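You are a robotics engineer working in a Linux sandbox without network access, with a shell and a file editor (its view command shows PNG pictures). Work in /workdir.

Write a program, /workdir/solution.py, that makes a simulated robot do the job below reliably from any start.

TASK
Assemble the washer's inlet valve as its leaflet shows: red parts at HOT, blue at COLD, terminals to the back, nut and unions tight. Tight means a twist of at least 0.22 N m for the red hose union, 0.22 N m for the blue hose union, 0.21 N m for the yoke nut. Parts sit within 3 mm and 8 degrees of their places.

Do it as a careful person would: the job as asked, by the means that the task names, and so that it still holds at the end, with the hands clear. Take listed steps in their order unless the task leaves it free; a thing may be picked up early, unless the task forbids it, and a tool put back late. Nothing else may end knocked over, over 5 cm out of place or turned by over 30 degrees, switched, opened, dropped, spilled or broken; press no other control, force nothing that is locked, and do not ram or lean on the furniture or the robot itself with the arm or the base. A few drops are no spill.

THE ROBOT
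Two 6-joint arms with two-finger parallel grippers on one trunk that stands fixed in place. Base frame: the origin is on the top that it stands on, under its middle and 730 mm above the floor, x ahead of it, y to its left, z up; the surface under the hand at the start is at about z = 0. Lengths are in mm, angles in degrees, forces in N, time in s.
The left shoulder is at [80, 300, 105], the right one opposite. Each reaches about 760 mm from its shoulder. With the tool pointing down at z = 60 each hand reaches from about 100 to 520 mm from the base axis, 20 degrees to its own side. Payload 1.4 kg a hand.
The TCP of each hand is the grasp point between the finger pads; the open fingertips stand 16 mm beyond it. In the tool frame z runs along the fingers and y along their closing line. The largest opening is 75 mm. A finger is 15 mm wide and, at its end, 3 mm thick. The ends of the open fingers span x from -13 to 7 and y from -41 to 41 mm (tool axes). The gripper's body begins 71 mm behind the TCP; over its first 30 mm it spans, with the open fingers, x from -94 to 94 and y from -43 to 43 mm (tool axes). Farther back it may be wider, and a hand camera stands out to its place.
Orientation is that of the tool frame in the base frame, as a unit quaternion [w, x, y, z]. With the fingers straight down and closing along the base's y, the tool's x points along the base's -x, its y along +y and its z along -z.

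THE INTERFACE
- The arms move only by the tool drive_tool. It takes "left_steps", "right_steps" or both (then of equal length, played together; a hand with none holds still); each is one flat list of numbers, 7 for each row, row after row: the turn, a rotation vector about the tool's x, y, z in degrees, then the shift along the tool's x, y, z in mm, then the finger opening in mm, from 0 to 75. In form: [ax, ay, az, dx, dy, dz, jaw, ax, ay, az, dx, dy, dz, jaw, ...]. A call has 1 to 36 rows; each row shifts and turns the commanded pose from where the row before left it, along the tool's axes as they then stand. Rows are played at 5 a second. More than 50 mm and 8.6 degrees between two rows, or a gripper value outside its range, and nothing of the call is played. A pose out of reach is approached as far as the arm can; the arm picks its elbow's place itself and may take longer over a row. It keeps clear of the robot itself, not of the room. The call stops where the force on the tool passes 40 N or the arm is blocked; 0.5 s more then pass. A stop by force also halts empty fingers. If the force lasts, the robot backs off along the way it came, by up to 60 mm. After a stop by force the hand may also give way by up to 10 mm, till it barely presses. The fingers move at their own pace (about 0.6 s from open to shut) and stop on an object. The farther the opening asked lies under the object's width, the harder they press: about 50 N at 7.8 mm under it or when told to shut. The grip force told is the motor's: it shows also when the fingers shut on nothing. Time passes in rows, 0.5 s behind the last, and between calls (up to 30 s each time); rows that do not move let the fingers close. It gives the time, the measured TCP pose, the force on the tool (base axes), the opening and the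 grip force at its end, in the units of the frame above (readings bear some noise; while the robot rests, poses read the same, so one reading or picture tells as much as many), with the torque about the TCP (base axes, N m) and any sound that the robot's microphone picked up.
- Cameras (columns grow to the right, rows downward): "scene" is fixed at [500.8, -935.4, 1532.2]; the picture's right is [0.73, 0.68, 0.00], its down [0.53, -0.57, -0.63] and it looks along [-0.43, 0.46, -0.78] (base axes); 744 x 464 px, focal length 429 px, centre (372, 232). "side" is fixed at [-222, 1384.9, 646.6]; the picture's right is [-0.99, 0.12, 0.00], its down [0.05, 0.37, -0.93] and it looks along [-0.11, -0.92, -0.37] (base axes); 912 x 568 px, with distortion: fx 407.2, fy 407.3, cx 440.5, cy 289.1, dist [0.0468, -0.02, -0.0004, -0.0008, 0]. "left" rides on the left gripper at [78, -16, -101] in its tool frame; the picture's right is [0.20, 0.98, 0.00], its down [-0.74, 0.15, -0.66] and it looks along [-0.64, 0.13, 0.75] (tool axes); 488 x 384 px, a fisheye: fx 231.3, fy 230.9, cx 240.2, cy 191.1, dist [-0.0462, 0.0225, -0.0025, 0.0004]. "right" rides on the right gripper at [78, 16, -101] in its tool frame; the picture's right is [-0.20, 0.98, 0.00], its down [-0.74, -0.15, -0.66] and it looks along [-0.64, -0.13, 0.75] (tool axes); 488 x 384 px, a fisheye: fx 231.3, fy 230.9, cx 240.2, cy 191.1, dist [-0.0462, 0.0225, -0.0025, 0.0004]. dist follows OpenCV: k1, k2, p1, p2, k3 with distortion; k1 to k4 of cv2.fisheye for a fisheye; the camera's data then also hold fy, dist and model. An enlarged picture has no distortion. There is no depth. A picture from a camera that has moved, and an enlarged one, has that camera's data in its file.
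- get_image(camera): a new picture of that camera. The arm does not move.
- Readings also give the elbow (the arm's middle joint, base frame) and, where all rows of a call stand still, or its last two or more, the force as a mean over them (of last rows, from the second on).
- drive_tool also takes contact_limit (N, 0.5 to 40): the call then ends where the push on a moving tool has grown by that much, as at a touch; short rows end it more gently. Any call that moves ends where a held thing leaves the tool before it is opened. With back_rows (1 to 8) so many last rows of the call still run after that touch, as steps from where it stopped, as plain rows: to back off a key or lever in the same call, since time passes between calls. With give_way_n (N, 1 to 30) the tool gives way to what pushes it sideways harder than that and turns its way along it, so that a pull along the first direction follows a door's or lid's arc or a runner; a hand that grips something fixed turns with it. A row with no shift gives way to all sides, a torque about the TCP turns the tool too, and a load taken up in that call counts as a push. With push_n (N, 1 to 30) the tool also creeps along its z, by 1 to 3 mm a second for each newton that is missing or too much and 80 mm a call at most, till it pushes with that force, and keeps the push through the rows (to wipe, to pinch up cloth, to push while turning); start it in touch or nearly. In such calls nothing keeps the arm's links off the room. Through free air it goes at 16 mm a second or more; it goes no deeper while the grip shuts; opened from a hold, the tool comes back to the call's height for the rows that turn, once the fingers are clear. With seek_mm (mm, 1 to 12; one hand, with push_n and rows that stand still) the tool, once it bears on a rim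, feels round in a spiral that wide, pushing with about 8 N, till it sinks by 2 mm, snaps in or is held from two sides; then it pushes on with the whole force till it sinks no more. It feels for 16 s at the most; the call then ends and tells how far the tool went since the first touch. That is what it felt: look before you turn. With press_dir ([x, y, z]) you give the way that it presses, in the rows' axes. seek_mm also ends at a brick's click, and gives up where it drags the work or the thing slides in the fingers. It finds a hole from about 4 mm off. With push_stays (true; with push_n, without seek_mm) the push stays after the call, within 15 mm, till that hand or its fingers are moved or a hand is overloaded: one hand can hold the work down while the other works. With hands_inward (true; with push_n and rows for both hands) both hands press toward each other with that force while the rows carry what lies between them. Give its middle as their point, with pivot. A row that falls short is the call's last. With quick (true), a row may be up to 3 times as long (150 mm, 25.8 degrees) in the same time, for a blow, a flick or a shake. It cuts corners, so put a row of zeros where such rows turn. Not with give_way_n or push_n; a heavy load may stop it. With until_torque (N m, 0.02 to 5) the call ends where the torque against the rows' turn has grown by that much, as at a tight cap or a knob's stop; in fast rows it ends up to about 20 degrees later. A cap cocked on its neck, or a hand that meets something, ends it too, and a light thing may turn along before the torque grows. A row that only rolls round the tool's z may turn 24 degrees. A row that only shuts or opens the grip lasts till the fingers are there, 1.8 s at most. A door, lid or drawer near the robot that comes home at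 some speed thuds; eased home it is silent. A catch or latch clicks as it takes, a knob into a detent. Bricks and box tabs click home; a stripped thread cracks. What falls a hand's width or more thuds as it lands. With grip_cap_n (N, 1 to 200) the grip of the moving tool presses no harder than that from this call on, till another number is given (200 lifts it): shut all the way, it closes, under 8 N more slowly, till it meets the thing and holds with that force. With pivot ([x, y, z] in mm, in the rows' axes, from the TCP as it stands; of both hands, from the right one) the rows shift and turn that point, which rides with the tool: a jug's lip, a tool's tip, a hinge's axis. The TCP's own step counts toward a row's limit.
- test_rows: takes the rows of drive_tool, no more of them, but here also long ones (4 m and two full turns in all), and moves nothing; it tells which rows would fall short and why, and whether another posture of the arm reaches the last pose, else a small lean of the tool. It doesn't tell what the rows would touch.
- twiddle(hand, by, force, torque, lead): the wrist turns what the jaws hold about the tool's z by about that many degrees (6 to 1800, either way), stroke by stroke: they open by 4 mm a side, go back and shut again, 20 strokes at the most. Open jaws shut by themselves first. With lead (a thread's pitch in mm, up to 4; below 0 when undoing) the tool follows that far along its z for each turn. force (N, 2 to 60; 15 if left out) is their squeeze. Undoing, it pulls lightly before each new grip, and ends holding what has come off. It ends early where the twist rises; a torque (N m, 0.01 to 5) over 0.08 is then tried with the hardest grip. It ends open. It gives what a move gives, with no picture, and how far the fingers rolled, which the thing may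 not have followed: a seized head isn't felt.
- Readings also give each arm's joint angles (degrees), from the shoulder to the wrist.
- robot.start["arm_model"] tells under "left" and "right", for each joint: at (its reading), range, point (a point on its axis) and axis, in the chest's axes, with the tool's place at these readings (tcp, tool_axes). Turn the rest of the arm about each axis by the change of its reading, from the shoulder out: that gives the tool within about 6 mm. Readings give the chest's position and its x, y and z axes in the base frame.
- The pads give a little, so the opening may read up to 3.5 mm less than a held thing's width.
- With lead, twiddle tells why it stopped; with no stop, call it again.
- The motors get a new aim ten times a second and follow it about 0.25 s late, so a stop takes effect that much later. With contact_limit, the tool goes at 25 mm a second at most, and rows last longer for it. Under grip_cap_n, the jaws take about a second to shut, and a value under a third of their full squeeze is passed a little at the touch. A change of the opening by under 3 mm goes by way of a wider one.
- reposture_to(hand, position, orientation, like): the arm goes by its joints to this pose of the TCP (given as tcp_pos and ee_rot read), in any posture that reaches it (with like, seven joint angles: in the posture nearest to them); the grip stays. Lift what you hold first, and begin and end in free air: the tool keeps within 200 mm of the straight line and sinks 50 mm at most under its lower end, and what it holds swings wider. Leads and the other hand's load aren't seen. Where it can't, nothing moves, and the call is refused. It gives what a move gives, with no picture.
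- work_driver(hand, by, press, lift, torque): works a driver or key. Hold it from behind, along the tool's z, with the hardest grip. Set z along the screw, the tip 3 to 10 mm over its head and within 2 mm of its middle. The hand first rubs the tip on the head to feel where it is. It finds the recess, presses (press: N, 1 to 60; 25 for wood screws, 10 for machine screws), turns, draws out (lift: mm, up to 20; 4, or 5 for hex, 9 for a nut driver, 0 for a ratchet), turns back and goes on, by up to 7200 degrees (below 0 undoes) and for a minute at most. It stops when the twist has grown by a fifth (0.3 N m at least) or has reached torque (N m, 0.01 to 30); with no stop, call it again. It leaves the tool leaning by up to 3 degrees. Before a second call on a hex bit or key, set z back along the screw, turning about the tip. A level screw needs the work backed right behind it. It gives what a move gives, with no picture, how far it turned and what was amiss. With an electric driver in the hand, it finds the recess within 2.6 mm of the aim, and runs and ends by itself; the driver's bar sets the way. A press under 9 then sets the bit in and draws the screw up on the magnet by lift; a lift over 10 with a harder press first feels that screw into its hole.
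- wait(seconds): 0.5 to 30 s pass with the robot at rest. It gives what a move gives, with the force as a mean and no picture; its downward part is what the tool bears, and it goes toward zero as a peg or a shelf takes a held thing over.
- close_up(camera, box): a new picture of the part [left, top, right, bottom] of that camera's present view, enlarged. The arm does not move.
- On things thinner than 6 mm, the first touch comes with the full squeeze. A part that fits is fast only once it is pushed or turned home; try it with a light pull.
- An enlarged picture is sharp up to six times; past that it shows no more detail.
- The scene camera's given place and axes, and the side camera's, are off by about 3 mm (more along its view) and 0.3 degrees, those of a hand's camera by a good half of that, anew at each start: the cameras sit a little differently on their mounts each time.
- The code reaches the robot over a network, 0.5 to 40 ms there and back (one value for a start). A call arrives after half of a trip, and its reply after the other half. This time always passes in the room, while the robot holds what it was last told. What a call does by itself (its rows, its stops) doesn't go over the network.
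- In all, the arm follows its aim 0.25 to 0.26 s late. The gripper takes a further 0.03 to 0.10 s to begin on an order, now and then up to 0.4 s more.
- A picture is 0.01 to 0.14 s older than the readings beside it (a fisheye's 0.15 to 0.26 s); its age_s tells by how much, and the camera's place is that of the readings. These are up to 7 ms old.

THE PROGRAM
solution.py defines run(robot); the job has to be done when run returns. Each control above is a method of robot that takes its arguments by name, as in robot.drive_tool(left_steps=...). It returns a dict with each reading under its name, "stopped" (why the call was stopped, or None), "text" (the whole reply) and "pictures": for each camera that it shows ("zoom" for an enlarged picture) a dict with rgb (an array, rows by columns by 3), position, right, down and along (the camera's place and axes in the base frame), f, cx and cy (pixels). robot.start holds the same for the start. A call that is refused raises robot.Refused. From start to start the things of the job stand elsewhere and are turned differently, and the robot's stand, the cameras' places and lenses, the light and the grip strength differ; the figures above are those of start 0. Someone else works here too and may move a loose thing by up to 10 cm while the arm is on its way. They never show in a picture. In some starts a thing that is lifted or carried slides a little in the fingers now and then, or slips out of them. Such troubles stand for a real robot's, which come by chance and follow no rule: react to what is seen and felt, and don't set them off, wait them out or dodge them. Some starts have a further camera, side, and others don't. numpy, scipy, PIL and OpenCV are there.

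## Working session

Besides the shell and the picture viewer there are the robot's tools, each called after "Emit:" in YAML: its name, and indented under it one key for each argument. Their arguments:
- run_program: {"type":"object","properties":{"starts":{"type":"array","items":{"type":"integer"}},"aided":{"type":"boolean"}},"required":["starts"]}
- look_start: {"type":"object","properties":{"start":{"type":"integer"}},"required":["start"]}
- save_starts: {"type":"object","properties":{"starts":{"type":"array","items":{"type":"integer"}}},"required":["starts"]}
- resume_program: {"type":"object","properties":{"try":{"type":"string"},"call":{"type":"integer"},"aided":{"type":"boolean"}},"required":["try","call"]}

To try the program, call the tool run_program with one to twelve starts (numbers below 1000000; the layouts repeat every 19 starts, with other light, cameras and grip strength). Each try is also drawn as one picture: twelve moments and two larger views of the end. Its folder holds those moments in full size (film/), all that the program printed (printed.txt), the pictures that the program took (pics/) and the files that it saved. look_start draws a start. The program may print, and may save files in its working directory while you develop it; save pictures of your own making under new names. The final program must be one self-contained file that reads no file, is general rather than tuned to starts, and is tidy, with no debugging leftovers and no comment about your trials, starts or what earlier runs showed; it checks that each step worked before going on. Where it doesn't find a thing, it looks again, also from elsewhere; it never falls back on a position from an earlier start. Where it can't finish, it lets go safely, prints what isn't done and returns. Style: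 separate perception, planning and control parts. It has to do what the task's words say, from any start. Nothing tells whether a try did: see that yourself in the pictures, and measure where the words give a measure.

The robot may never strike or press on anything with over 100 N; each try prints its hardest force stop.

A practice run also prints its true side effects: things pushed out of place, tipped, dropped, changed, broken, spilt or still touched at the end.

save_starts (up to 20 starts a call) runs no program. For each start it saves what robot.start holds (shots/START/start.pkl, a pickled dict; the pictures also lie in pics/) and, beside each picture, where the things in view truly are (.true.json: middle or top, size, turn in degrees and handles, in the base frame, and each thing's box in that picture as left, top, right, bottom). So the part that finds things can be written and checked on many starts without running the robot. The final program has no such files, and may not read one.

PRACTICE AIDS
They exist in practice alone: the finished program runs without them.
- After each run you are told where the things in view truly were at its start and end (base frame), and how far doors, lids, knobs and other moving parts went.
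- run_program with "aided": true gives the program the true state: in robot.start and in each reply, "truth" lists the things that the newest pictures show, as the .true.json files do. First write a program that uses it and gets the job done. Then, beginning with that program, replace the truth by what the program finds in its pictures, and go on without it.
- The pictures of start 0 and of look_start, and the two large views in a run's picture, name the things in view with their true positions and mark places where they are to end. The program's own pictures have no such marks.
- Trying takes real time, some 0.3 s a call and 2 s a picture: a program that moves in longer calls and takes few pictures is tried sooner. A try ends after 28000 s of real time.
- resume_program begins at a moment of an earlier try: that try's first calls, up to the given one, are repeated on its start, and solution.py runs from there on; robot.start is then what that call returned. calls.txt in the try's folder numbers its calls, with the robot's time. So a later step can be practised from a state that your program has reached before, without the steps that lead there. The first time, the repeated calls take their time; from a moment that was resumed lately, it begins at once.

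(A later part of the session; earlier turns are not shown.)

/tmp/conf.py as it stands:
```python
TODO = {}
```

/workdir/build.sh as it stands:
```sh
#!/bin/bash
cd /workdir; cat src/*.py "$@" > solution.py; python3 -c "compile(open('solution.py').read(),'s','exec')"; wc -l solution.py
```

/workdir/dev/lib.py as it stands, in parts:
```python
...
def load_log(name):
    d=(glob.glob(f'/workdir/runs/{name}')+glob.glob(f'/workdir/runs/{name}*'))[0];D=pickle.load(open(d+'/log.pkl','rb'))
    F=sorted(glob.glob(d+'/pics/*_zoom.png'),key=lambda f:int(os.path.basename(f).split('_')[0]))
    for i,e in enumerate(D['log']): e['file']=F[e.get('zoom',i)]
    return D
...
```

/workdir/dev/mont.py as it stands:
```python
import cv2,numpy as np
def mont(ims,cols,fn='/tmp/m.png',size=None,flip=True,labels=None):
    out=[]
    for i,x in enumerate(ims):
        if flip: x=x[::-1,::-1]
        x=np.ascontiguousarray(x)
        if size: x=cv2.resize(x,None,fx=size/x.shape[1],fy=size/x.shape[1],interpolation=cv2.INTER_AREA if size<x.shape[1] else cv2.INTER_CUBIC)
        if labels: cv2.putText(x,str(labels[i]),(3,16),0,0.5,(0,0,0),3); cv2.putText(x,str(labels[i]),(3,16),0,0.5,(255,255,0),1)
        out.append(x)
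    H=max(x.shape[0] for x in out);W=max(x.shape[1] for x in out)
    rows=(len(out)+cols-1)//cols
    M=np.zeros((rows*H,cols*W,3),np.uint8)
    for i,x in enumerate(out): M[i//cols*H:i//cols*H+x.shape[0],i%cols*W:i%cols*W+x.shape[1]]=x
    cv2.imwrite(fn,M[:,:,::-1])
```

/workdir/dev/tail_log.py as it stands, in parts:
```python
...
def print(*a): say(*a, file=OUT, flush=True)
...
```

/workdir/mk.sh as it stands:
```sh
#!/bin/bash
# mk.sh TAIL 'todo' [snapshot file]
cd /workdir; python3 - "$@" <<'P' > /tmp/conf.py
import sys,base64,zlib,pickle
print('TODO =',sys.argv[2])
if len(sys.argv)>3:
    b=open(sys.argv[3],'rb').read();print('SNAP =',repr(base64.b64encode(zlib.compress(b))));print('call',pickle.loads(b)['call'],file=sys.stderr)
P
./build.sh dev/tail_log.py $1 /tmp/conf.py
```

```bash
cd /workdir && ./mk.sh dev/x6.py '{}'
```

```text
2302 solution.py
```

Emit:
run_program:
  starts: [41,45,53,49,42,50,52,54,55,56,48,38]
  aided: true

```text
start 41: the program ran to its end; ended at 1532 s after 982 calls; force stops 0; side effects: none; picture: runs/038_start41/film.png
truly, at the start (base frame, mm): diaphragm middle [520.0, 190.0, 20.0], turned -179.0 degrees; plunger middle [333.0, 254.0, 26.0], turned -38.0 degrees; plunger guide middle [175.0, 30.0, 13.0], turned -116.0 degrees; red coil middle [348.0, -261.0, 29.0], turned -90.0 degrees; strainer middle [497.0, 270.0, 28.0], turned 7.0 degrees; hose washer middle [289.0, 110.0, 22.0], turned -90.0 degrees; diaphragm middle [479.0, -476.0, 20.0], turned -22.0 degrees; plunger middle [399.0, -427.0, 26.0], turned 53.0 degrees; plunger guide middle [566.0, -380.0, 23.0], turned -11.0 degrees; blue coil middle [188.0, 213.0, 22.0], turned -157.0 degrees; strainer middle [292.0, -390.0, 28.0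], turned -73.0 degrees; hose washer middle [289.0, -270.0, 22.0], turned -90.0 degrees; coil yoke middle [279.0, -5.0, 22.0], turned -90.0 degrees; red hose union middle [263.0, -447.0, 35.0], turned 141.0 degrees; blue hose union middle [195.0, 126.0, 28.0], turned 56.0 degrees; yoke nut middle [239.0, -137.0, 21.0], turned 177.0 degrees
truly, at the end (base frame, mm): diaphragm middle [450.0, -40.0, 48.0], turned 121.0 degrees; plunger middle [450.0, -40.0, 62.0], turned -25.0 degrees; plunger guide middle [451.0, -40.0, 71.0], turned 129.0 degrees; red coil middle [458.0, -40.0, 69.0], turned -95.0 degrees; strainer middle [390.0, -35.0, 64.0], turned -37.0 degrees; hose washer middle [390.0, -35.0, 72.0], turned -79.0 degrees; diaphragm middle [449.0, -120.0, 48.0], turned 35.0 degrees; plunger guide middle [449.0, -120.0, 71.0], turned 11.0 degrees; blue coil middle [455.0, -121.0, 69.0], turned -101.0 degrees; strainer middle [390.0, -125.0, 64.0], turned -13.0 degrees; coil yoke middle [450.0, -80.0, 88.0], turned -92.0 degrees; red hose union middle [389.0, -35.0, 82.0], turned -49.0 degrees; blue hose union middle [389.0, -125.0, 82.0], turned -12.0 degrees; yoke nut middle [449.0, -80.0, 99.0], turned 38.0 degrees; dryer ball middle [282.0, -711.0, 26.0], turned -176.0 degrees; inlet valve board middle [379.0, -80.0, 12.0], turned -90.0 degrees

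start 45: the program ran to its end; ended at 118 s after 84 calls; force stops 0; side effects: none; picture: runs/038_start45/film.png
truly, at the start (base frame, mm): diaphragm middle [492.0, 388.0, 20.0], turned 32.0 degrees; plunger middle [335.0, 374.0, 26.0], turned 54.0 degrees; plunger guide middle [169.0, 201.0, 13.0], turned -103.0 degrees; red coil middle [511.0, -341.0, 29.0], turned -62.0 degrees; strainer middle [561.0, 256.0, 16.0], turned 17.0 degrees; hose washer middle [289.0, 210.0, 22.0], turned -90.0 degrees; diaphragm middle [386.0, -134.0, 20.0], turned 7.0 degrees; plunger middle [257.0, -195.0, 26.0], turned -179.0 degrees; plunger guide middle [435.0, -370.0, 35.0], turned 57.0 degrees; blue coil middle [297.0, -62.0, 29.0], turned -9.0 degrees; hose washer middle [289.0, -170.0, 22.0], turned -90.0 degrees; coil yoke middle [279.0, 95.0, 22.0], turned -90.0 degrees; red hose union middle [339.0, -273.0, 35.0], turned -12.0 degrees; blue hose union middle [134.0, 347.0, 15.0], turned -48.0 degrees; yoke nut middle [193.0, -73.0, 9.0], turned -111.0 degrees; valve body middle [422.0, 20.0, 60.0], turned -90.0 degrees
truly, at the end (base frame, mm): diaphragm middle [492.0, 388.0, 20.0], turned 32.0 degrees; plunger middle [335.0, 374.0, 26.0], turned 54.0 degrees; plunger guide middle [169.0, 201.0, 13.0], turned -103.0 degrees; red coil middle [511.0, -341.0, 29.0], turned -62.0 degrees; strainer middle [561.0, 256.0, 16.0], turned 17.0 degrees; hose washer middle [289.0, 210.0, 22.0], turned -90.0 degrees; diaphragm middle [386.0, -134.0, 20.0], turned 7.0 degrees; plunger middle [257.0, -195.0, 26.0], turned -179.0 degrees; plunger guide middle [435.0, -370.0, 35.0], turned 57.0 degrees; blue coil middle [297.0, -62.0, 29.0], turned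 -9.0 degrees; strainer middle [241.0, -129.0, 28.0], turned -145.0 degrees; hose washer middle [289.0, -170.0, 22.0], turned -90.0 degrees; coil yoke middle [279.0, 95.0, 22.0], turned -90.0 degrees; red hose union middle [339.0, -273.0, 35.0], turned -12.0 degrees; blue hose union middle [134.0, 347.0, 15.0], turned -48.0 degrees; yoke nut middle [193.0, -73.0, 9.0], turned -111.0 degrees

start 53: the program ran to its end; ended at 1991 s after 1275 calls; force stops 0; side effects: none; picture: runs/038_start53/film.png
truly, at the start (base frame, mm): diaphragm middle [204.0, 126.0, 14.0], turned -97.0 degrees; plunger middle [460.0, 434.0, 26.0], turned 77.0 degrees; plunger guide middle [591.0, 304.0, 13.0], turned -81.0 degrees; red coil middle [406.0, -179.0, 29.0], turned 161.0 degrees; strainer middle [176.0, 324.0, 8.0], turned -90.0 degrees; hose washer middle [289.0, 210.0, 22.0], turned -90.0 degrees; diaphragm middle [352.0, -265.0, 20.0], turned -79.0 degrees; plunger middle [349.0, -162.0, 26.0], turned -98.0 degrees; plunger guide middle [241.0, -110.0, 35.0], turned -25.0 degrees; blue coil middle [480.0, 181.0, 29.0], turned 17.0 degrees; strainer middle [306.0, -205.0, 28.0], turned 101.0 degrees; hose washer middle [289.0, -170.0, 22.0], turned -90.0 degrees; coil yoke middle [279.0, 95.0, 22.0], turned -90.0 degrees; red hose union middle [225.0, -253.0, 35.0], turned 45.0 degrees; blue hose union middle [195.0, 262.0, 28.0], turned -163.0 degrees; yoke nut middle [300.0, -17.0, 21.0], turned -81.0 degrees
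truly, at the end (base frame, mm): plunger middle [451.0, 59.0, 62.0], turned 59.0 degrees; plunger guide middle [452.0, 58.0, 71.0], turned -97.0 degrees; red coil middle [459.0, 57.0, 69.0], turned -91.0 degrees; strainer middle [391.0, 64.0, 64.0], turned 107.0 degrees; hose washer middle [391.0, 65.0, 72.0], turned -75.0 degrees; diaphragm middle [451.0, -21.0, 48.0], turned 103.0 degrees; plunger guide middle [450.0, -21.0, 71.0], turned -100.0 degrees; blue coil middle [458.0, -22.0, 69.0], turned -92.0 degrees; coil yoke middle [451.0, 19.0, 88.0], turned -92.0 degrees; red hose union middle [391.0, 65.0, 82.0], turned -148.0 degrees; blue hose union middle [390.0, -25.0, 82.0], turned 125.0 degrees; yoke nut middle [451.0, 19.0, 99.0], turned -127.0 degrees; dryer ball middle [282.0, -611.0, 26.0], turned -176.0 degrees; dryer ball middle [360.0, -652.0, 26.0], turned -35.0 degrees; dryer ball middle [287.0, -697.0, 26.0], turned 137.0 degrees; ball holder middle [109.0, -680.0, 13.0], turned -90.0 degrees

start 49: the program ran to its end; ended at 1492 s after 976 calls; force stops 0; side effects: none; picture: runs/038_start49/film.png
truly, at the start (base frame, mm): diaphragm middle [566.0, 356.0, 11.0], turned 37.0 degrees; plunger middle [239.0, 364.0, 26.0], turned 73.0 degrees; plunger guide middle [344.0, 293.0, 35.0], turned -94.0 degrees; red coil middle [341.0, -330.0, 29.0], turned 46.0 degrees; strainer middle [506.0, 191.0, 28.0], turned -23.0 degrees; hose washer middle [289.0, 210.0, 22.0], turned -90.0 degrees; diaphragm middle [232.0, -331.0, 20.0], turned 23.0 degrees; plunger guide middle [528.0, -231.0, 35.0], turned 144.0 degrees; blue coil middle [415.0, 197.0, 29.0], turned -95.0 degrees; strainer middle [396.0, -157.0, 28.0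], turned 73.0 degrees; hose washer middle [289.0, -170.0, 22.0], turned -90.0 degrees; coil yoke middle [279.0, 95.0, 22.0], turned -90.0 degrees; red hose union middle [441.0, -260.0, 35.0], turned -111.0 degrees; blue hose union middle [365.0, 384.0, 35.0], turned -150.0 degrees; yoke nut middle [287.0, -4.0, 21.0], turned -78.0 degrees; valve body middle [422.0, 20.0, 60.0], turned -90.0 degrees
truly, at the end (base frame, mm): diaphragm middle [451.0, 59.0, 48.0], turned -43.0 degrees; plunger middle [451.0, 58.0, 62.0], turned -16.0 degrees; plunger guide middle [451.0, 59.0, 71.0], turned -86.0 degrees; red coil middle [459.0, 60.0, 69.0], turned -80.0 degrees; strainer middle [391.0, 64.0, 64.0], turned -37.0 degrees; hose washer middle [391.0, 64.0, 72.0], turned -120.0 degrees; plunger guide middle [449.0, -22.0, 71.0], turned -168.0 degrees; blue coil middle [457.0, -22.0, 69.0], turned -91.0 degrees; strainer middle [391.0, -26.0, 64.0], turned 98.0 degrees; coil yoke middle [451.0, 18.0, 88.0], turned -92.0 degrees; red hose union middle [390.0, 64.0, 82.0], turned -22.0 degrees; blue hose union middle [390.0, -26.0, 82.0], turned -159.0 degrees; yoke nut middle [450.0, 19.0, 99.0], turned -101.0 degrees; dryer ball middle [282.0, -611.0, 26.0], turned -176.0 degrees; dryer ball middle [360.0, -652.0, 26.0], turned -35.0 degrees; dryer ball middle [287.0, -697.0, 26.0], turned 137.0 degrees

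start 42: the program ran to its end; ended at 1505 s after 925 calls; force stops 0; side effects: none; picture: runs/038_start42/film.png
truly, at the start (base frame, mm): diaphragm middle [226.0, 158.0, 20.0], turned 113.0 degrees; plunger middle [299.0, 161.0, 26.0], turned -87.0 degrees; plunger guide middle [537.0, 300.0, 35.0], turned -112.0 degrees; red coil middle [189.0, -215.0, 17.0], turned -65.0 degrees; strainer middle [201.0, 39.0, 16.0], turned 8.0 degrees; hose washer middle [289.0, 110.0, 22.0], turned -90.0 degrees; diaphragm middle [535.0, -369.0, 20.0], turned -168.0 degrees; plunger middle [528.0, -205.0, 26.0], turned 36.0 degrees; plunger guide middle [300.0, -416.0, 35.0], turned -30.0 degrees; blue coil middle [439.0, 328.0, 29.0], turned 129.0 degrees; strainer middle [217.0, -101.0, 28.0], turned -53.0 degrees; hose washer middle [289.0, -270.0, 22.0], turned -90.0 degrees; coil yoke middle [279.0, -5.0, 22.0], turned -90.0 degrees; red hose union middle [364.0, -405.0, 35.0], turned -70.0 degrees; blue hose union middle [252.0, 229.0, 35.0], turned 88.0 degrees; yoke nut middle [313.0, -155.0, 21.0], turned -105.0 degrees
truly, at the end (base frame, mm): diaphragm middle [450.0, -40.0, 48.0], turned 122.0 degrees; plunger middle [449.0, -40.0, 62.0], turned -153.0 degrees; plunger guide middle [449.0, -40.0, 71.0], turned -166.0 degrees; red coil middle [458.0, -40.0, 69.0], turned -94.0 degrees; strainer middle [389.0, -34.0, 64.0], turned -31.0 degrees; hose washer middle [389.0, -34.0, 72.0], turned -64.0 degrees; diaphragm middle [449.0, -120.0, 48.0], turned -124.0 degrees; plunger middle [449.0, -120.0, 62.0], turned -158.0 degrees; plunger guide middle [449.0, -121.0, 71.0], turned -16.0 degrees; blue coil middle [456.0, -121.0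, 69.0], turned -95.0 degrees; strainer middle [388.0, -125.0, 64.0], turned -76.0 degrees; hose washer middle [389.0, -125.0, 72.0], turned -45.0 degrees; coil yoke middle [449.0, -80.0, 88.0], turned -90.0 degrees; red hose union middle [389.0, -35.0, 82.0], turned 35.0 degrees; blue hose union middle [389.0, -125.0, 82.0], turned 108.0 degrees; yoke nut middle [449.0, -80.0, 99.0], turned -120.0 degrees

start 50: the program ran to its end; ended at 1305 s after 868 calls; force stops 0; side effects: none; picture: runs/038_start50/film.png
truly, at the start (base frame, mm): diaphragm middle [330.0, 328.0, 20.0], turned 116.0 degrees; plunger middle [367.0, 183.0, 26.0], turned 169.0 degrees; plunger guide middle [394.0, 364.0, 35.0], turned -109.0 degrees; red coil middle [468.0, -249.0, 29.0], turned -130.0 degrees; strainer middle [484.0, 332.0, 28.0], turned 120.0 degrees; hose washer middle [239.0, 210.0, 22.0], turned -90.0 degrees; diaphragm middle [354.0, -379.0, 20.0], turned 18.0 degrees; plunger middle [368.0, -327.0, 26.0], turned -175.0 degrees; plunger guide middle [229.0, -298.0, 35.0], turned -14.0 degrees; blue coil middle [316.0, 404.0, 29.0], turned 126.0 degrees; strainer middle [231.0, -34.0, 28.0], turned 167.0 degrees; hose washer middle [239.0, -170.0, 22.0], turned -90.0 degrees; coil yoke middle [229.0, 95.0, 22.0], turned -90.0 degrees; red hose union middle [201.0, -235.0, 35.0], turned 10.0 degrees; blue hose union middle [192.0, 356.0, 35.0], turned 28.0 degrees; yoke nut middle [169.0, -32.0, 21.0], turned -35.0 degrees
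truly, at the end (base frame, mm): diaphragm middle [401.0, 60.0, 48.0], turned -95.0 degrees; plunger middle [401.0, 59.0, 62.0], turned -161.0 degrees; plunger guide middle [401.0, 60.0, 71.0], turned -139.0 degrees; red coil middle [409.0, 60.0, 69.0], turned -93.0 degrees; strainer middle [341.0, 65.0, 64.0], turned 58.0 degrees; hose washer middle [341.0, 65.0, 72.0], turned -136.0 degrees; diaphragm middle [400.0, -20.0, 48.0], turned -129.0 degrees; plunger middle [400.0, -20.0, 62.0], turned -146.0 degrees; plunger guide middle [399.0, -19.0, 71.0], turned 47.0 degrees; blue coil middle [407.0, -20.0, 69.0], turned -93.0 degrees; strainer middle [340.0, -24.0, 64.0], turned 154.0 degrees; hose washer middle [340.0, -24.0, 72.0], turned -28.0 degrees; coil yoke middle [400.0, 20.0, 88.0], turned -92.0 degrees; red hose union middle [341.0, 65.0, 82.0], turned 14.0 degrees; blue hose union middle [340.0, -25.0, 82.0], turned -47.0 degrees; yoke nut middle [400.0, 20.0, 99.0], turned -13.0 degrees

start 52: the program ran to its end; ended at 1480 s after 950 calls; force stops 0; side effects: none; picture: runs/038_start52/film.png
truly, at the start (base frame, mm): diaphragm middle [236.0, 370.0, 20.0], turned -2.0 degrees; plunger middle [247.0, 284.0, 26.0], turned -22.0 degrees; plunger guide middle [565.0, 341.0, 23.0], turned -62.0 degrees; red coil middle [219.0, 11.0, 29.0], turned 85.0 degrees; strainer middle [473.0, 268.0, 28.0], turned 42.0 degrees; hose washer middle [289.0, 260.0, 22.0], turned -90.0 degrees; diaphragm middle [275.0, -27.0, 20.0], turned 94.0 degrees; plunger middle [402.0, -256.0, 26.0], turned 66.0 degrees; plunger guide middle [515.0, -214.0, 35.0], turned 77.0 degrees; blue coil middle [365.0, 407.0, 29.0], turned 54.0 degrees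; strainer middle [498.0, -334.0, 28.0], turned 171.0 degrees; hose washer middle [289.0, -120.0, 22.0], turned -90.0 degrees; coil yoke middle [279.0, 145.0, 22.0], turned -90.0 degrees; red hose union middle [298.0, -175.0, 35.0], turned 39.0 degrees; blue hose union middle [193.0, 279.0, 28.0], turned -17.0 degrees; yoke nut middle [221.0, -74.0, 21.0], turned 85.0 degrees
truly, at the end (base frame, mm): diaphragm middle [450.0, 109.0, 48.0], turned -47.0 degrees; plunger middle [450.0, 109.0, 62.0], turned -64.0 degrees; plunger guide middle [450.0, 108.0, 71.0], turned -50.0 degrees; red coil middle [457.0, 108.0, 69.0], turned -91.0 degrees; strainer middle [390.0, 115.0, 64.0], turned 19.0 degrees; hose washer middle [390.0, 115.0, 72.0], turned -153.0 degrees; diaphragm middle [449.0, 29.0, 48.0], turned 79.0 degrees; plunger guide middle [450.0, 29.0, 71.0], turned 108.0 degrees; blue coil middle [458.0, 29.0, 69.0], turned -91.0 degrees; strainer middle [390.0, 24.0, 64.0], turned -141.0 degrees; hose washer middle [389.0, 24.0, 72.0], turned -79.0 degrees; coil yoke middle [450.0, 69.0, 88.0], turned -91.0 degrees; red hose union middle [390.0, 115.0, 82.0], turned 135.0 degrees; blue hose union middle [389.0, 25.0, 82.0], turned -180.0 degrees; yoke nut middle [449.0, 69.0, 99.0], turned 126.0 degrees; dryer ball middle [282.0, -561.0, 26.0], turned -176.0 degrees

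start 54: the program ran to its end; ended at 1399 s after 941 calls; force stops 0; side effects: none; picture: runs/038_start54/film.png
truly, at the start (base frame, mm): diaphragm middle [541.0, 274.0, 20.0], turned -13.0 degrees; plunger guide middle [355.0, 234.0, 35.0], turned -105.0 degrees; red coil middle [323.0, -331.0, 29.0], turned -102.0 degrees; strainer middle [364.0, 380.0, 28.0], turned -74.0 degrees; hose washer middle [289.0, 210.0, 22.0], turned -90.0 degrees; diaphragm middle [578.0, -312.0, 8.0], turned 34.0 degrees; plunger guide middle [497.0, -182.0, 35.0], turned -92.0 degrees; blue coil middle [184.0, 152.0, 17.0], turned 169.0 degrees; strainer middle [332.0, -216.0, 28.0], turned 112.0 degrees; hose washer middle [289.0, -170.0, 22.0], turned -90.0 degrees; coil yoke middle [279.0, 95.0, 22.0], turned -90.0 degrees; red hose union middle [272.0, -220.0, 35.0], turned -168.0 degrees; blue hose union middle [248.0, 364.0, 35.0], turned 126.0 degrees; yoke nut middle [307.0, -60.0, 21.0], turned -54.0 degrees; valve body middle [422.0, 20.0, 60.0], turned -90.0 degrees; inlet valve board middle [379.0, 20.0, 12.0], turned -90.0 degrees
truly, at the end (base frame, mm): diaphragm middle [450.0, 59.0, 48.0], turned -68.0 degrees; plunger guide middle [451.0, 59.0, 71.0], turned -102.0 degrees; red coil middle [459.0, 59.0, 69.0], turned -92.0 degrees; strainer middle [390.0, 65.0, 64.0], turned -118.0 degrees; hose washer middle [390.0, 65.0, 72.0], turned -32.0 degrees; diaphragm middle [449.0, -21.0, 48.0], turned 112.0 degrees; plunger guide middle [449.0, -22.0, 71.0], turned -95.0 degrees; blue coil middle [457.0, -22.0, 69.0], turned -91.0 degrees; strainer middle [389.0, -25.0, 64.0], turned 154.0 degrees; coil yoke middle [450.0, 19.0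, 88.0], turned -91.0 degrees; red hose union middle [390.0, 65.0, 82.0], turned -102.0 degrees; blue hose union middle [389.0, -25.0, 82.0], turned 64.0 degrees; yoke nut middle [449.0, 20.0, 99.0], turned -124.0 degrees; dryer ball middle [282.0, -611.0, 26.0], turned -176.0 degrees; dryer ball middle [360.0, -652.0, 26.0], turned -35.0 degrees; dryer ball middle [287.0, -697.0, 26.0], turned 137.0 degrees

start 55: the program ran to its end; ended at 1390 s after 918 calls; force stops 0; side effects: none; picture: runs/038_start55/film.png
truly, at the start (base frame, mm): diaphragm middle [512.0, 168.0, 20.0], turned -108.0 degrees; plunger middle [530.0, 117.0, 26.0], turned -143.0 degrees; plunger guide middle [318.0, 216.0, 35.0], turned -21.0 degrees; red coil middle [350.0, -192.0, 29.0], turned -119.0 degrees; strainer middle [553.0, 236.0, 16.0], turned -90.0 degrees; hose washer middle [289.0, 160.0, 22.0], turned -90.0 degrees; diaphragm middle [333.0, -359.0, 20.0], turned -102.0 degrees; plunger middle [528.0, -387.0, 26.0], turned -16.0 degrees; plunger guide middle [227.0, -237.0, 35.0], turned 59.0 degrees; blue coil middle [198.0, -11.0, 26.0], turned -59.0 degrees; strainer middle [429.0, -302.0, 28.0], turned 38.0 degrees; hose washer middle [289.0, -220.0, 22.0], turned -90.0 degrees; coil yoke middle [279.0, 45.0, 22.0], turned -90.0 degrees; red hose union middle [363.0, -280.0, 35.0], turned -127.0 degrees; blue hose union middle [231.0, 199.0, 35.0], turned 27.0 degrees; yoke nut middle [184.0, -121.0, 9.0], turned 38.0 degrees
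truly, at the end (base frame, mm): diaphragm middle [451.0, 10.0, 48.0], turned -125.0 degrees; plunger middle [451.0, 10.0, 62.0], turned -156.0 degrees; plunger guide middle [451.0, 10.0, 71.0], turned 22.0 degrees; red coil middle [459.0, 10.0, 69.0], turned -92.0 degrees; strainer middle [391.0, 15.0, 64.0], turned -107.0 degrees; hose washer middle [391.0, 14.0, 72.0], turned -57.0 degrees; diaphragm middle [450.0, -70.0, 48.0], turned -79.0 degrees; plunger middle [450.0, -70.0, 62.0], turned 21.0 degrees; plunger guide middle [450.0, -70.0, 71.0], turned 88.0 degrees; blue coil middle [457.0, -71.0, 69.0], turned -93.0 degrees; strainer middle [390.0, -74.0, 64.0], turned 70.0 degrees; hose washer middle [390.0, -75.0, 72.0], turned -151.0 degrees; coil yoke middle [451.0, -30.0, 88.0], turned -92.0 degrees; red hose union middle [390.0, 15.0, 82.0], turned 10.0 degrees; blue hose union middle [390.0, -75.0, 82.0], turned 56.0 degrees; yoke nut middle [450.0, -30.0, 99.0], turned -141.0 degrees

start 56: the program ran to its end; ended at 1449 s after 937 calls; force stops 0; side effects: none; picture: runs/038_start56/film.png
truly, at the start (base frame, mm): diaphragm middle [235.0, 75.0, 20.0], turned 153.0 degrees; plunger middle [432.0, 262.0, 26.0], turned -62.0 degrees; plunger guide middle [406.0, 326.0, 35.0], turned -60.0 degrees; red coil middle [495.0, -400.0, 29.0], turned -72.0 degrees; strainer middle [519.0, 112.0, 28.0], turned -102.0 degrees; hose washer middle [289.0, 110.0, 22.0], turned -90.0 degrees; diaphragm middle [202.0, -357.0, 14.0], turned 78.0 degrees; plunger middle [490.0, -247.0, 26.0], turned 126.0 degrees; plunger guide middle [422.0, -363.0, 35.0], turned 105.0 degrees; blue coil middle [327.0, 299.0, 29.0], turned 175.0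 degrees; strainer middle [312.0, -465.0, 28.0], turned -178.0 degrees; hose washer middle [289.0, -270.0, 22.0], turned -90.0 degrees; coil yoke middle [279.0, -5.0, 22.0], turned -90.0 degrees; red hose union middle [392.0, -435.0, 35.0], turned 80.0 degrees; blue hose union middle [335.0, 177.0, 35.0], turned 59.0 degrees; yoke nut middle [285.0, -181.0, 21.0], turned 93.0 degrees
truly, at the end (base frame, mm): diaphragm middle [450.0, -40.0, 48.0], turned 165.0 degrees; plunger middle [450.0, -40.0, 62.0], turned -95.0 degrees; plunger guide middle [450.0, -40.0, 71.0], turned -113.0 degrees; red coil middle [458.0, -40.0, 69.0], turned -91.0 degrees; strainer middle [390.0, -35.0, 64.0], turned -119.0 degrees; hose washer middle [389.0, -34.0, 72.0], turned -137.0 degrees; diaphragm middle [449.0, -120.0, 48.0], turned -174.0 degrees; plunger guide middle [450.0, -120.0, 71.0], turned 117.0 degrees; blue coil middle [457.0, -120.0, 69.0], turned -91.0 degrees; strainer middle [389.0, -124.0, 64.0], turned -108.0 degrees; coil yoke middle [450.0, -80.0, 88.0], turned -90.0 degrees; red hose union middle [389.0, -35.0, 82.0], turned -136.0 degrees; blue hose union middle [389.0, -125.0, 82.0], turned 85.0 degrees; yoke nut middle [449.0, -80.0, 99.0], turned 121.0 degrees; dryer ball middle [282.0, -711.0, 26.0], turned -176.0 degrees; inlet valve board middle [379.0, -80.0, 12.0], turned -90.0 degrees

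start 48: the program ran to its end; ended at 1444 s after 911 calls; force stops 0; side effects: none; picture: runs/038_start48/film.png
truly, at the start (base frame, mm): diaphragm middle [517.0, 352.0, 11.0], turned -39.0 degrees; plunger middle [286.0, 262.0, 26.0], turned -26.0 degrees; plunger guide middle [140.0, 154.0, 23.0], turned -137.0 degrees; red coil middle [266.0, -349.0, 29.0], turned -90.0 degrees; strainer middle [236.0, 278.0, 28.0], turned 158.0 degrees; hose washer middle [239.0, 160.0, 22.0], turned -90.0 degrees; diaphragm middle [282.0, -187.0, 20.0], turned 159.0 degrees; plunger middle [463.0, -198.0, 26.0], turned 134.0 degrees; plunger guide middle [208.0, -278.0, 35.0], turned 23.0 degrees; blue coil middle [406.0, 300.0, 29.0], turned -63.0 degrees; strainer middle [476.0, -164.0, 28.0], turned -52.0 degrees; hose washer middle [239.0, -220.0, 22.0], turned -90.0 degrees; coil yoke middle [229.0, 45.0, 22.0], turned -90.0 degrees; red hose union middle [329.0, -385.0, 35.0], turned -176.0 degrees; blue hose union middle [412.0, 198.0, 35.0], turned 36.0 degrees; yoke nut middle [209.0, -160.0, 21.0], turned 106.0 degrees
truly, at the end (base frame, mm): diaphragm middle [400.0, 11.0, 48.0], turned 13.0 degrees; plunger middle [400.0, 11.0, 62.0], turned -62.0 degrees; plunger guide middle [401.0, 10.0, 71.0], turned -169.0 degrees; red coil middle [409.0, 10.0, 69.0], turned -93.0 degrees; strainer middle [340.0, 15.0, 64.0], turned 72.0 degrees; hose washer middle [341.0, 15.0, 72.0], turned -128.0 degrees; diaphragm middle [400.0, -70.0, 48.0], turned -39.0 degrees; plunger middle [400.0, -70.0, 62.0], turned 147.0 degrees; plunger guide middle [400.0, -70.0, 71.0], turned 51.0 degrees; blue coil middle [407.0, -71.0, 69.0], turned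 -92.0 degrees; strainer middle [340.0, -74.0, 64.0], turned -30.0 degrees; hose washer middle [341.0, -75.0, 72.0], turned -59.0 degrees; coil yoke middle [400.0, -30.0, 88.0], turned -92.0 degrees; red hose union middle [340.0, 16.0, 82.0], turned -33.0 degrees; blue hose union middle [340.0, -74.0, 82.0], turned -11.0 degrees; yoke nut middle [400.0, -30.0, 99.0], turned 116.0 degrees

start 38: the program ran to its end; ended at 1536 s after 1081 calls; force stops 0; side effects: none; picture: runs/038_start38/film.png
truly, at the start (base frame, mm): diaphragm middle [455.0, 284.0, 20.0], turned -36.0 degrees; plunger middle [325.0, 370.0, 26.0], turned 4.0 degrees; plunger guide middle [389.0, 226.0, 35.0], turned 58.0 degrees; red coil middle [423.0, -367.0, 29.0], turned 56.0 degrees; strainer middle [501.0, 231.0, 28.0], turned -145.0 degrees; hose washer middle [289.0, 210.0, 22.0], turned -90.0 degrees; diaphragm middle [204.0, -210.0, 14.0], turned 95.0 degrees; plunger middle [219.0, -300.0, 26.0], turned -147.0 degrees; plunger guide middle [503.0, -315.0, 35.0], turned -152.0 degrees; blue coil middle [401.0, 397.0, 29.0], turned 174.0 degrees; strainer middle [300.0, -319.0, 28.0], turned -165.0 degrees; hose washer middle [289.0, -170.0, 22.0], turned -90.0 degrees; coil yoke middle [279.0, 95.0, 22.0], turned -90.0 degrees; red hose union middle [409.0, -291.0, 35.0], turned -130.0 degrees; blue hose union middle [195.0, 231.0, 28.0], turned 125.0 degrees; yoke nut middle [275.0, -17.0, 21.0], turned -105.0 degrees
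truly, at the end (base frame, mm): diaphragm middle [451.0, 60.0, 48.0], turned -51.0 degrees; plunger middle [451.0, 59.0, 62.0], turned -28.0 degrees; plunger guide middle [452.0, 60.0, 71.0], turned 74.0 degrees; red coil middle [459.0, 59.0, 69.0], turned -91.0 degrees; strainer middle [391.0, 65.0, 64.0], turned -160.0 degrees; hose washer middle [391.0, 66.0, 72.0], turned -31.0 degrees; diaphragm middle [450.0, -19.0, 48.0], turned 16.0 degrees; plunger middle [450.0, -19.0, 62.0], turned -89.0 degrees; plunger guide middle [450.0, -20.0, 71.0], turned -85.0 degrees; blue coil middle [458.0, -21.0, 69.0], turned -93.0 degrees; strainer middle [391.0, -24.0, 64.0], turned -94.0 degrees; hose washer middle [391.0, -24.0, 72.0], turned -102.0 degrees; coil yoke middle [451.0, 21.0, 88.0], turned -91.0 degrees; red hose union middle [391.0, 65.0, 82.0], turned 7.0 degrees; blue hose union middle [390.0, -25.0, 82.0], turned 76.0 degrees; yoke nut middle [450.0, 20.0, 99.0], turned -160.0 degrees
```

```bash
cd /workdir; for s in 41 45 53 49 42 50 52 54 55 56 48 38; do echo "-- $s $(grep '^   leaflet' runs/038_start$s/out.txt | cut -c1-80 | tr '\n' ' ')"; grep -v "^ \|^==" runs/038_start$s/out.txt | cut -c1-200; done; tail -20 runs/038_start45/out.txt | cut -c1-200
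```

```text
-- 41    leaflet 2 (np.float64(0.6), array([-0.8 , -3.35, -0.07,  0.39,  0.  ,  0.49]) 
coil at HOT: it slipped out of the fingers
The valve is assembled.
end call 982 t 1531.6 real 3016 cpu 275 pics 314 MB 295
-- 45    leaflet 2 (np.float64(0.68), array([-2.48,  1.3 , -1.83, -0.05, -0.4 , -0.34] 
Stopped: there is no clear way
left arm: there is no clear way
Not done: diaphragm at HOT, diaphragm at COLD, plunger at HOT, plunger at COLD, plunger guide at HOT, plunger guide at COLD, coil at HOT, coil at COLD, yoke, yoke nut, strainer at HOT, strainer at COL
end call 84 t 118.4 real 241 cpu 40 pics 51 MB 358
-- 53    leaflet 2 (np.float64(0.56), array([ 1.83, -4.99,  1.37,  0.4 , -0.01,  1.25] 
coil at HOT: it slipped out of the fingers
yoke: it slipped out of the fingers
yoke: there is no way to take it
strainer at HOT: it is not where it was
strainer at HOT: it is not where it was
The valve is assembled.
end call 1275 t 1990.5 real 3506 cpu 415 pics 469 MB 304
-- 49    leaflet 2 (np.float64(0.66), array([ 1.95, 39.37,  1.16,  0.22, -0.35, -0.17] 
The valve is assembled.
end call 976 t 1492.3 real 2951 cpu 286 pics 320 MB 488
-- 42    leaflet 2 (np.float64(0.63), array([ 5.73, 15.96,  0.71,  0.43, -0.1 , -2.05] 
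diaphragm at COLD: it is not where it was
plunger guide at COLD: it is not where it was
coil at HOT: it is not where it was
hose union at COLD: it slipped out of the fingers
The valve is assembled.
end call 925 t 1504.6 real 2943 cpu 256 pics 303 MB 386
-- 50    leaflet 2 (np.float64(0.76), array([ 1.75, 19.26,  0.44,  0.05, -0.15, -0.38] 
The valve is assembled.
end call 868 t 1305.3 real 2678 cpu 210 pics 276 MB 285
-- 52    leaflet 2 (np.float64(0.69), array([-1.5 ,  1.48,  0.49,  0.37, -0.35,  0.36] 
The valve is assembled.
end call 950 t 1479.7 real 2864 cpu 231 pics 291 MB 286
-- 54    leaflet 2 (np.float64(0.6), array([ 1.24,  2.77, -0.1 , -0.18, -0.72, -0.44]) 
hose union at HOT: it slipped out of the fingers
hose union at COLD: it slipped out of the fingers
The valve is assembled.
end call 941 t 1398.9 real 2837 cpu 228 pics 303 MB 298
-- 55    leaflet 2 (np.float64(0.59), array([ 0.31,  2.69, -2.32, -0.69, -0.27, -0.27] 
The valve is assembled.
end call 918 t 1389.7 real 2894 cpu 271 pics 304 MB 283
-- 56    leaflet 2 (np.float64(0.7), array([ 0.77, 15.05,  1.48, -0.1 , -0.52, -0.72]) 
diaphragm at COLD: it is not where it was
yoke nut: it slipped out of the fingers
strainer at HOT: it is not where it was
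The valve is assembled.
end call 937 t 1448.7 real 2865 cpu 242 pics 306 MB 299
-- 48    leaflet 2 (np.float64(0.63), array([ 0.15, 10.93,  1.05, -0.51,  0.09, -2.36] 
coil at HOT: it is not where it was
The valve is assembled.
end call 911 t 1444.5 real 2860 cpu 248 pics 282 MB 577
-- 38    leaflet 2 (np.float64(0.67), array([-0.62,  2.42, -1.99, -0.22, -0.87, -0.44] 
The valve is assembled.
end call 1081 t 1535.6 real 2986 cpu 262 pics 328 MB 288
    recognise 20 [270.  55.  22.] ('coil yoke', array([267.5,  97.1,  17.8]), 0, 0.91) 4.8s
    recognise 22 [552. 258.  22.] ('strainer', array([546. , 262.3,  -0.8]), 0, 0.6) 0.9s
    recognise 24 [117. 322.  22.] ('blue hose union', array([129.4, 363.6,  24.7]), 113, 0.62) 9.2s
    recognise 25 [321. 388.  22.] ('plunger', array([318.7, 377.1,  11.7]), 0, 0.71) 1.4s
    recognise 27 [480. 390.  22.] ('diaphragm', array([474.9, 393.2,  11.7]), 0, 0.87) 1.9s
    recognise 31 [368. 304.  22.] None 12.0s
    recognise 32 [335. 388.  22.] None 8.9s
    recognise 36 [186. -72.  22.] ('yoke nut', array([186.1, -72.8,   0.6]), 0, 0.84) 2.0s
    recognise 37 [292. -65.  22.] ('blue coil', array([288.9, -66.9,  12.9]), 0, 0.8) 4.0s
    recognise 39 [ 385. -127.   22.] ('diaphragm', array([ 380.2, -130.5,   12.4]), 0, 0.91) 1.2s
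    recognise 45 [ 323. -293.   22.] ('red hose union', array([ 337. , -273.6,   14.4]), 0, 0.75) 4.5s
    recognise 46 [ 238. -220.   22.] ('plunger', array([ 251.5, -199.9,   12. ]), 0, 0.83) 0.8s
    recognise 47 [319. -64.  22.] None 6.2s
    recognise 48 [324. -39.  22.] None 7.5s
    recognise 49 [490.  51.  22.] None 5.3s
    recognise 50 [ 305. -154.   22.] ('hose washer', array([ 284.8, -170.8,   22.1]), 0, 0.78) 0.6s
Stopped: there is no clear way
left arm: there is no clear way
Not done: diaphragm at HOT, diaphragm at COLD, plunger at HOT, plunger at COLD, plunger guide at HOT, plunger guide at COLD, coil at HOT, coil at COLD, yoke, yoke nut, strainer at HOT, strainer at COL
end call 84 t 118.4 real 241 cpu 40 pics 51 MB 358
```

```bash
cd /workdir/dev && export OMP_NUM_THREADS=1 OPENBLAS_NUM_THREADS=1 && cat > coils.py <<'E'
from lib import *
# how the coils' and the valve's true headings change through a run
for name in sys.argv[1:]:
    L=load_log(name)['log'];last={};out=[]
    for i,e in enumerate(L):
        n=sum(s is not None for _,_,s in e['things'] or [])
        for t in e['truth'] or []:
            if ('coil' in t['name'] or t['name']=='valve body') and 58<t['centre'][2]<(90 if 'yoke' in t['name'] else 71) and n>=6:
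                k=t['name'].split()[-1][:4] if 'yoke' in t['name'] else t['name'][:3]
                if abs(last.get(k,999)-t['yaw'])>=2: out.append(f"{k}@{i}/s{n}{e['tag'][:3]}:{t['yaw']:.0f}");last[k]=t['yaw']
    print(name,' '.join(out))
E
python3 coils.py 038_start{41,49,42,53,50,52,54,55,56,48,38} 036_start{20,25,27,28,32}
```

```text
038_start41 red@181/s6ins:-91 blu@195/s7ins:-90 red@207/s8ins:-93 blu@207/s8ins:-99 yoke@207/s8ins:-90 red@238/s9ins:-95 blu@238/s9ins:-101 yoke@238/s9ins:-92
038_start49 val@190/s6che:-90 red@194/s6ins:-90 blu@206/s7ins:-89 red@218/s8ins:-78 yoke@218/s8ins:-91 red@241/s9ins:-80 blu@241/s9ins:-91
038_start42 red@163/s6ins:-90 blu@178/s7ins:-90 red@189/s8ins:-93 blu@189/s8ins:-95 yoke@189/s8ins:-90 yoke@210/s9scr:-88 yoke@214/s9ins:-90
038_start53 red@189/s6ins:-90 blu@205/s7ins:-91 yoke@224/s8ins:-90 yoke@247/s9scr:-92
038_start50 red@144/s6ins:-91 blu@159/s7ins:-91 yoke@168/s8ins:-90 blu@193/s9ins:-93 yoke@193/s9ins:-92 red@255/s14scr:-93
038_start52 red@155/s6ins:-90 blu@170/s7ins:-90 yoke@179/s8ins:-90
038_start54 val@143/s6con:-90 red@150/s6ins:-91 blu@161/s7ins:-90 yoke@171/s8ins:-90
038_start55 red@166/s6ins:-91 blu@180/s7ins:-91 yoke@189/s8ins:-90 yoke@210/s9scr:-88 yoke@212/s9scr:-90 blu@214/s9ins:-93 yoke@302/s15ins:-92
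038_start56 red@163/s6ins:-90 blu@177/s7ins:-90 yoke@187/s8ins:-90 yoke@214/s9scr:-88 yoke@218/s9ins:-90
038_start48 red@147/s6ins:-91 blu@159/s7ins:-90 yoke@168/s8ins:-90 red@193/s9ins:-93 blu@193/s9ins:-92 yoke@193/s9ins:-92
038_start38 red@172/s6ins:-90 blu@187/s7ins:-91 yoke@196/s8ins:-90 blu@234/s9ins:-93
036_start20 val@150/s6che:-90 red@154/s6ins:-90 blu@166/s7ins:-90 yoke@175/s8ins:-90 blu@200/s9ins:-92 yoke@200/s9ins:-92
036_start25 val@150/s6con:-90 red@157/s6ins:-90 blu@171/s7ins:-90 yoke@180/s8ins:-89 yoke@201/s9scr:-87 yoke@203/s9scr:-89
036_start27 red@171/s6ins:-91 blu@182/s7ins:-89 yoke@191/s8ins:-90 red@237/s9ins:-93 blu@237/s9ins:-91
036_start28 red@155/s6ins:-90 blu@172/s7ins:-90 yoke@183/s8ins:-90 red@208/s9scr:-88 blu@208/s9scr:-88 yoke@208/s9scr:-88 yoke@220/s9ins:-90
036_start32 val@154/s6che:-90 red@158/s6ins:-90 blu@173/s7ins:-90 yoke@182/s8ins:-90 red@211/s9ins:-92 blu@275/s14ins:-92
```

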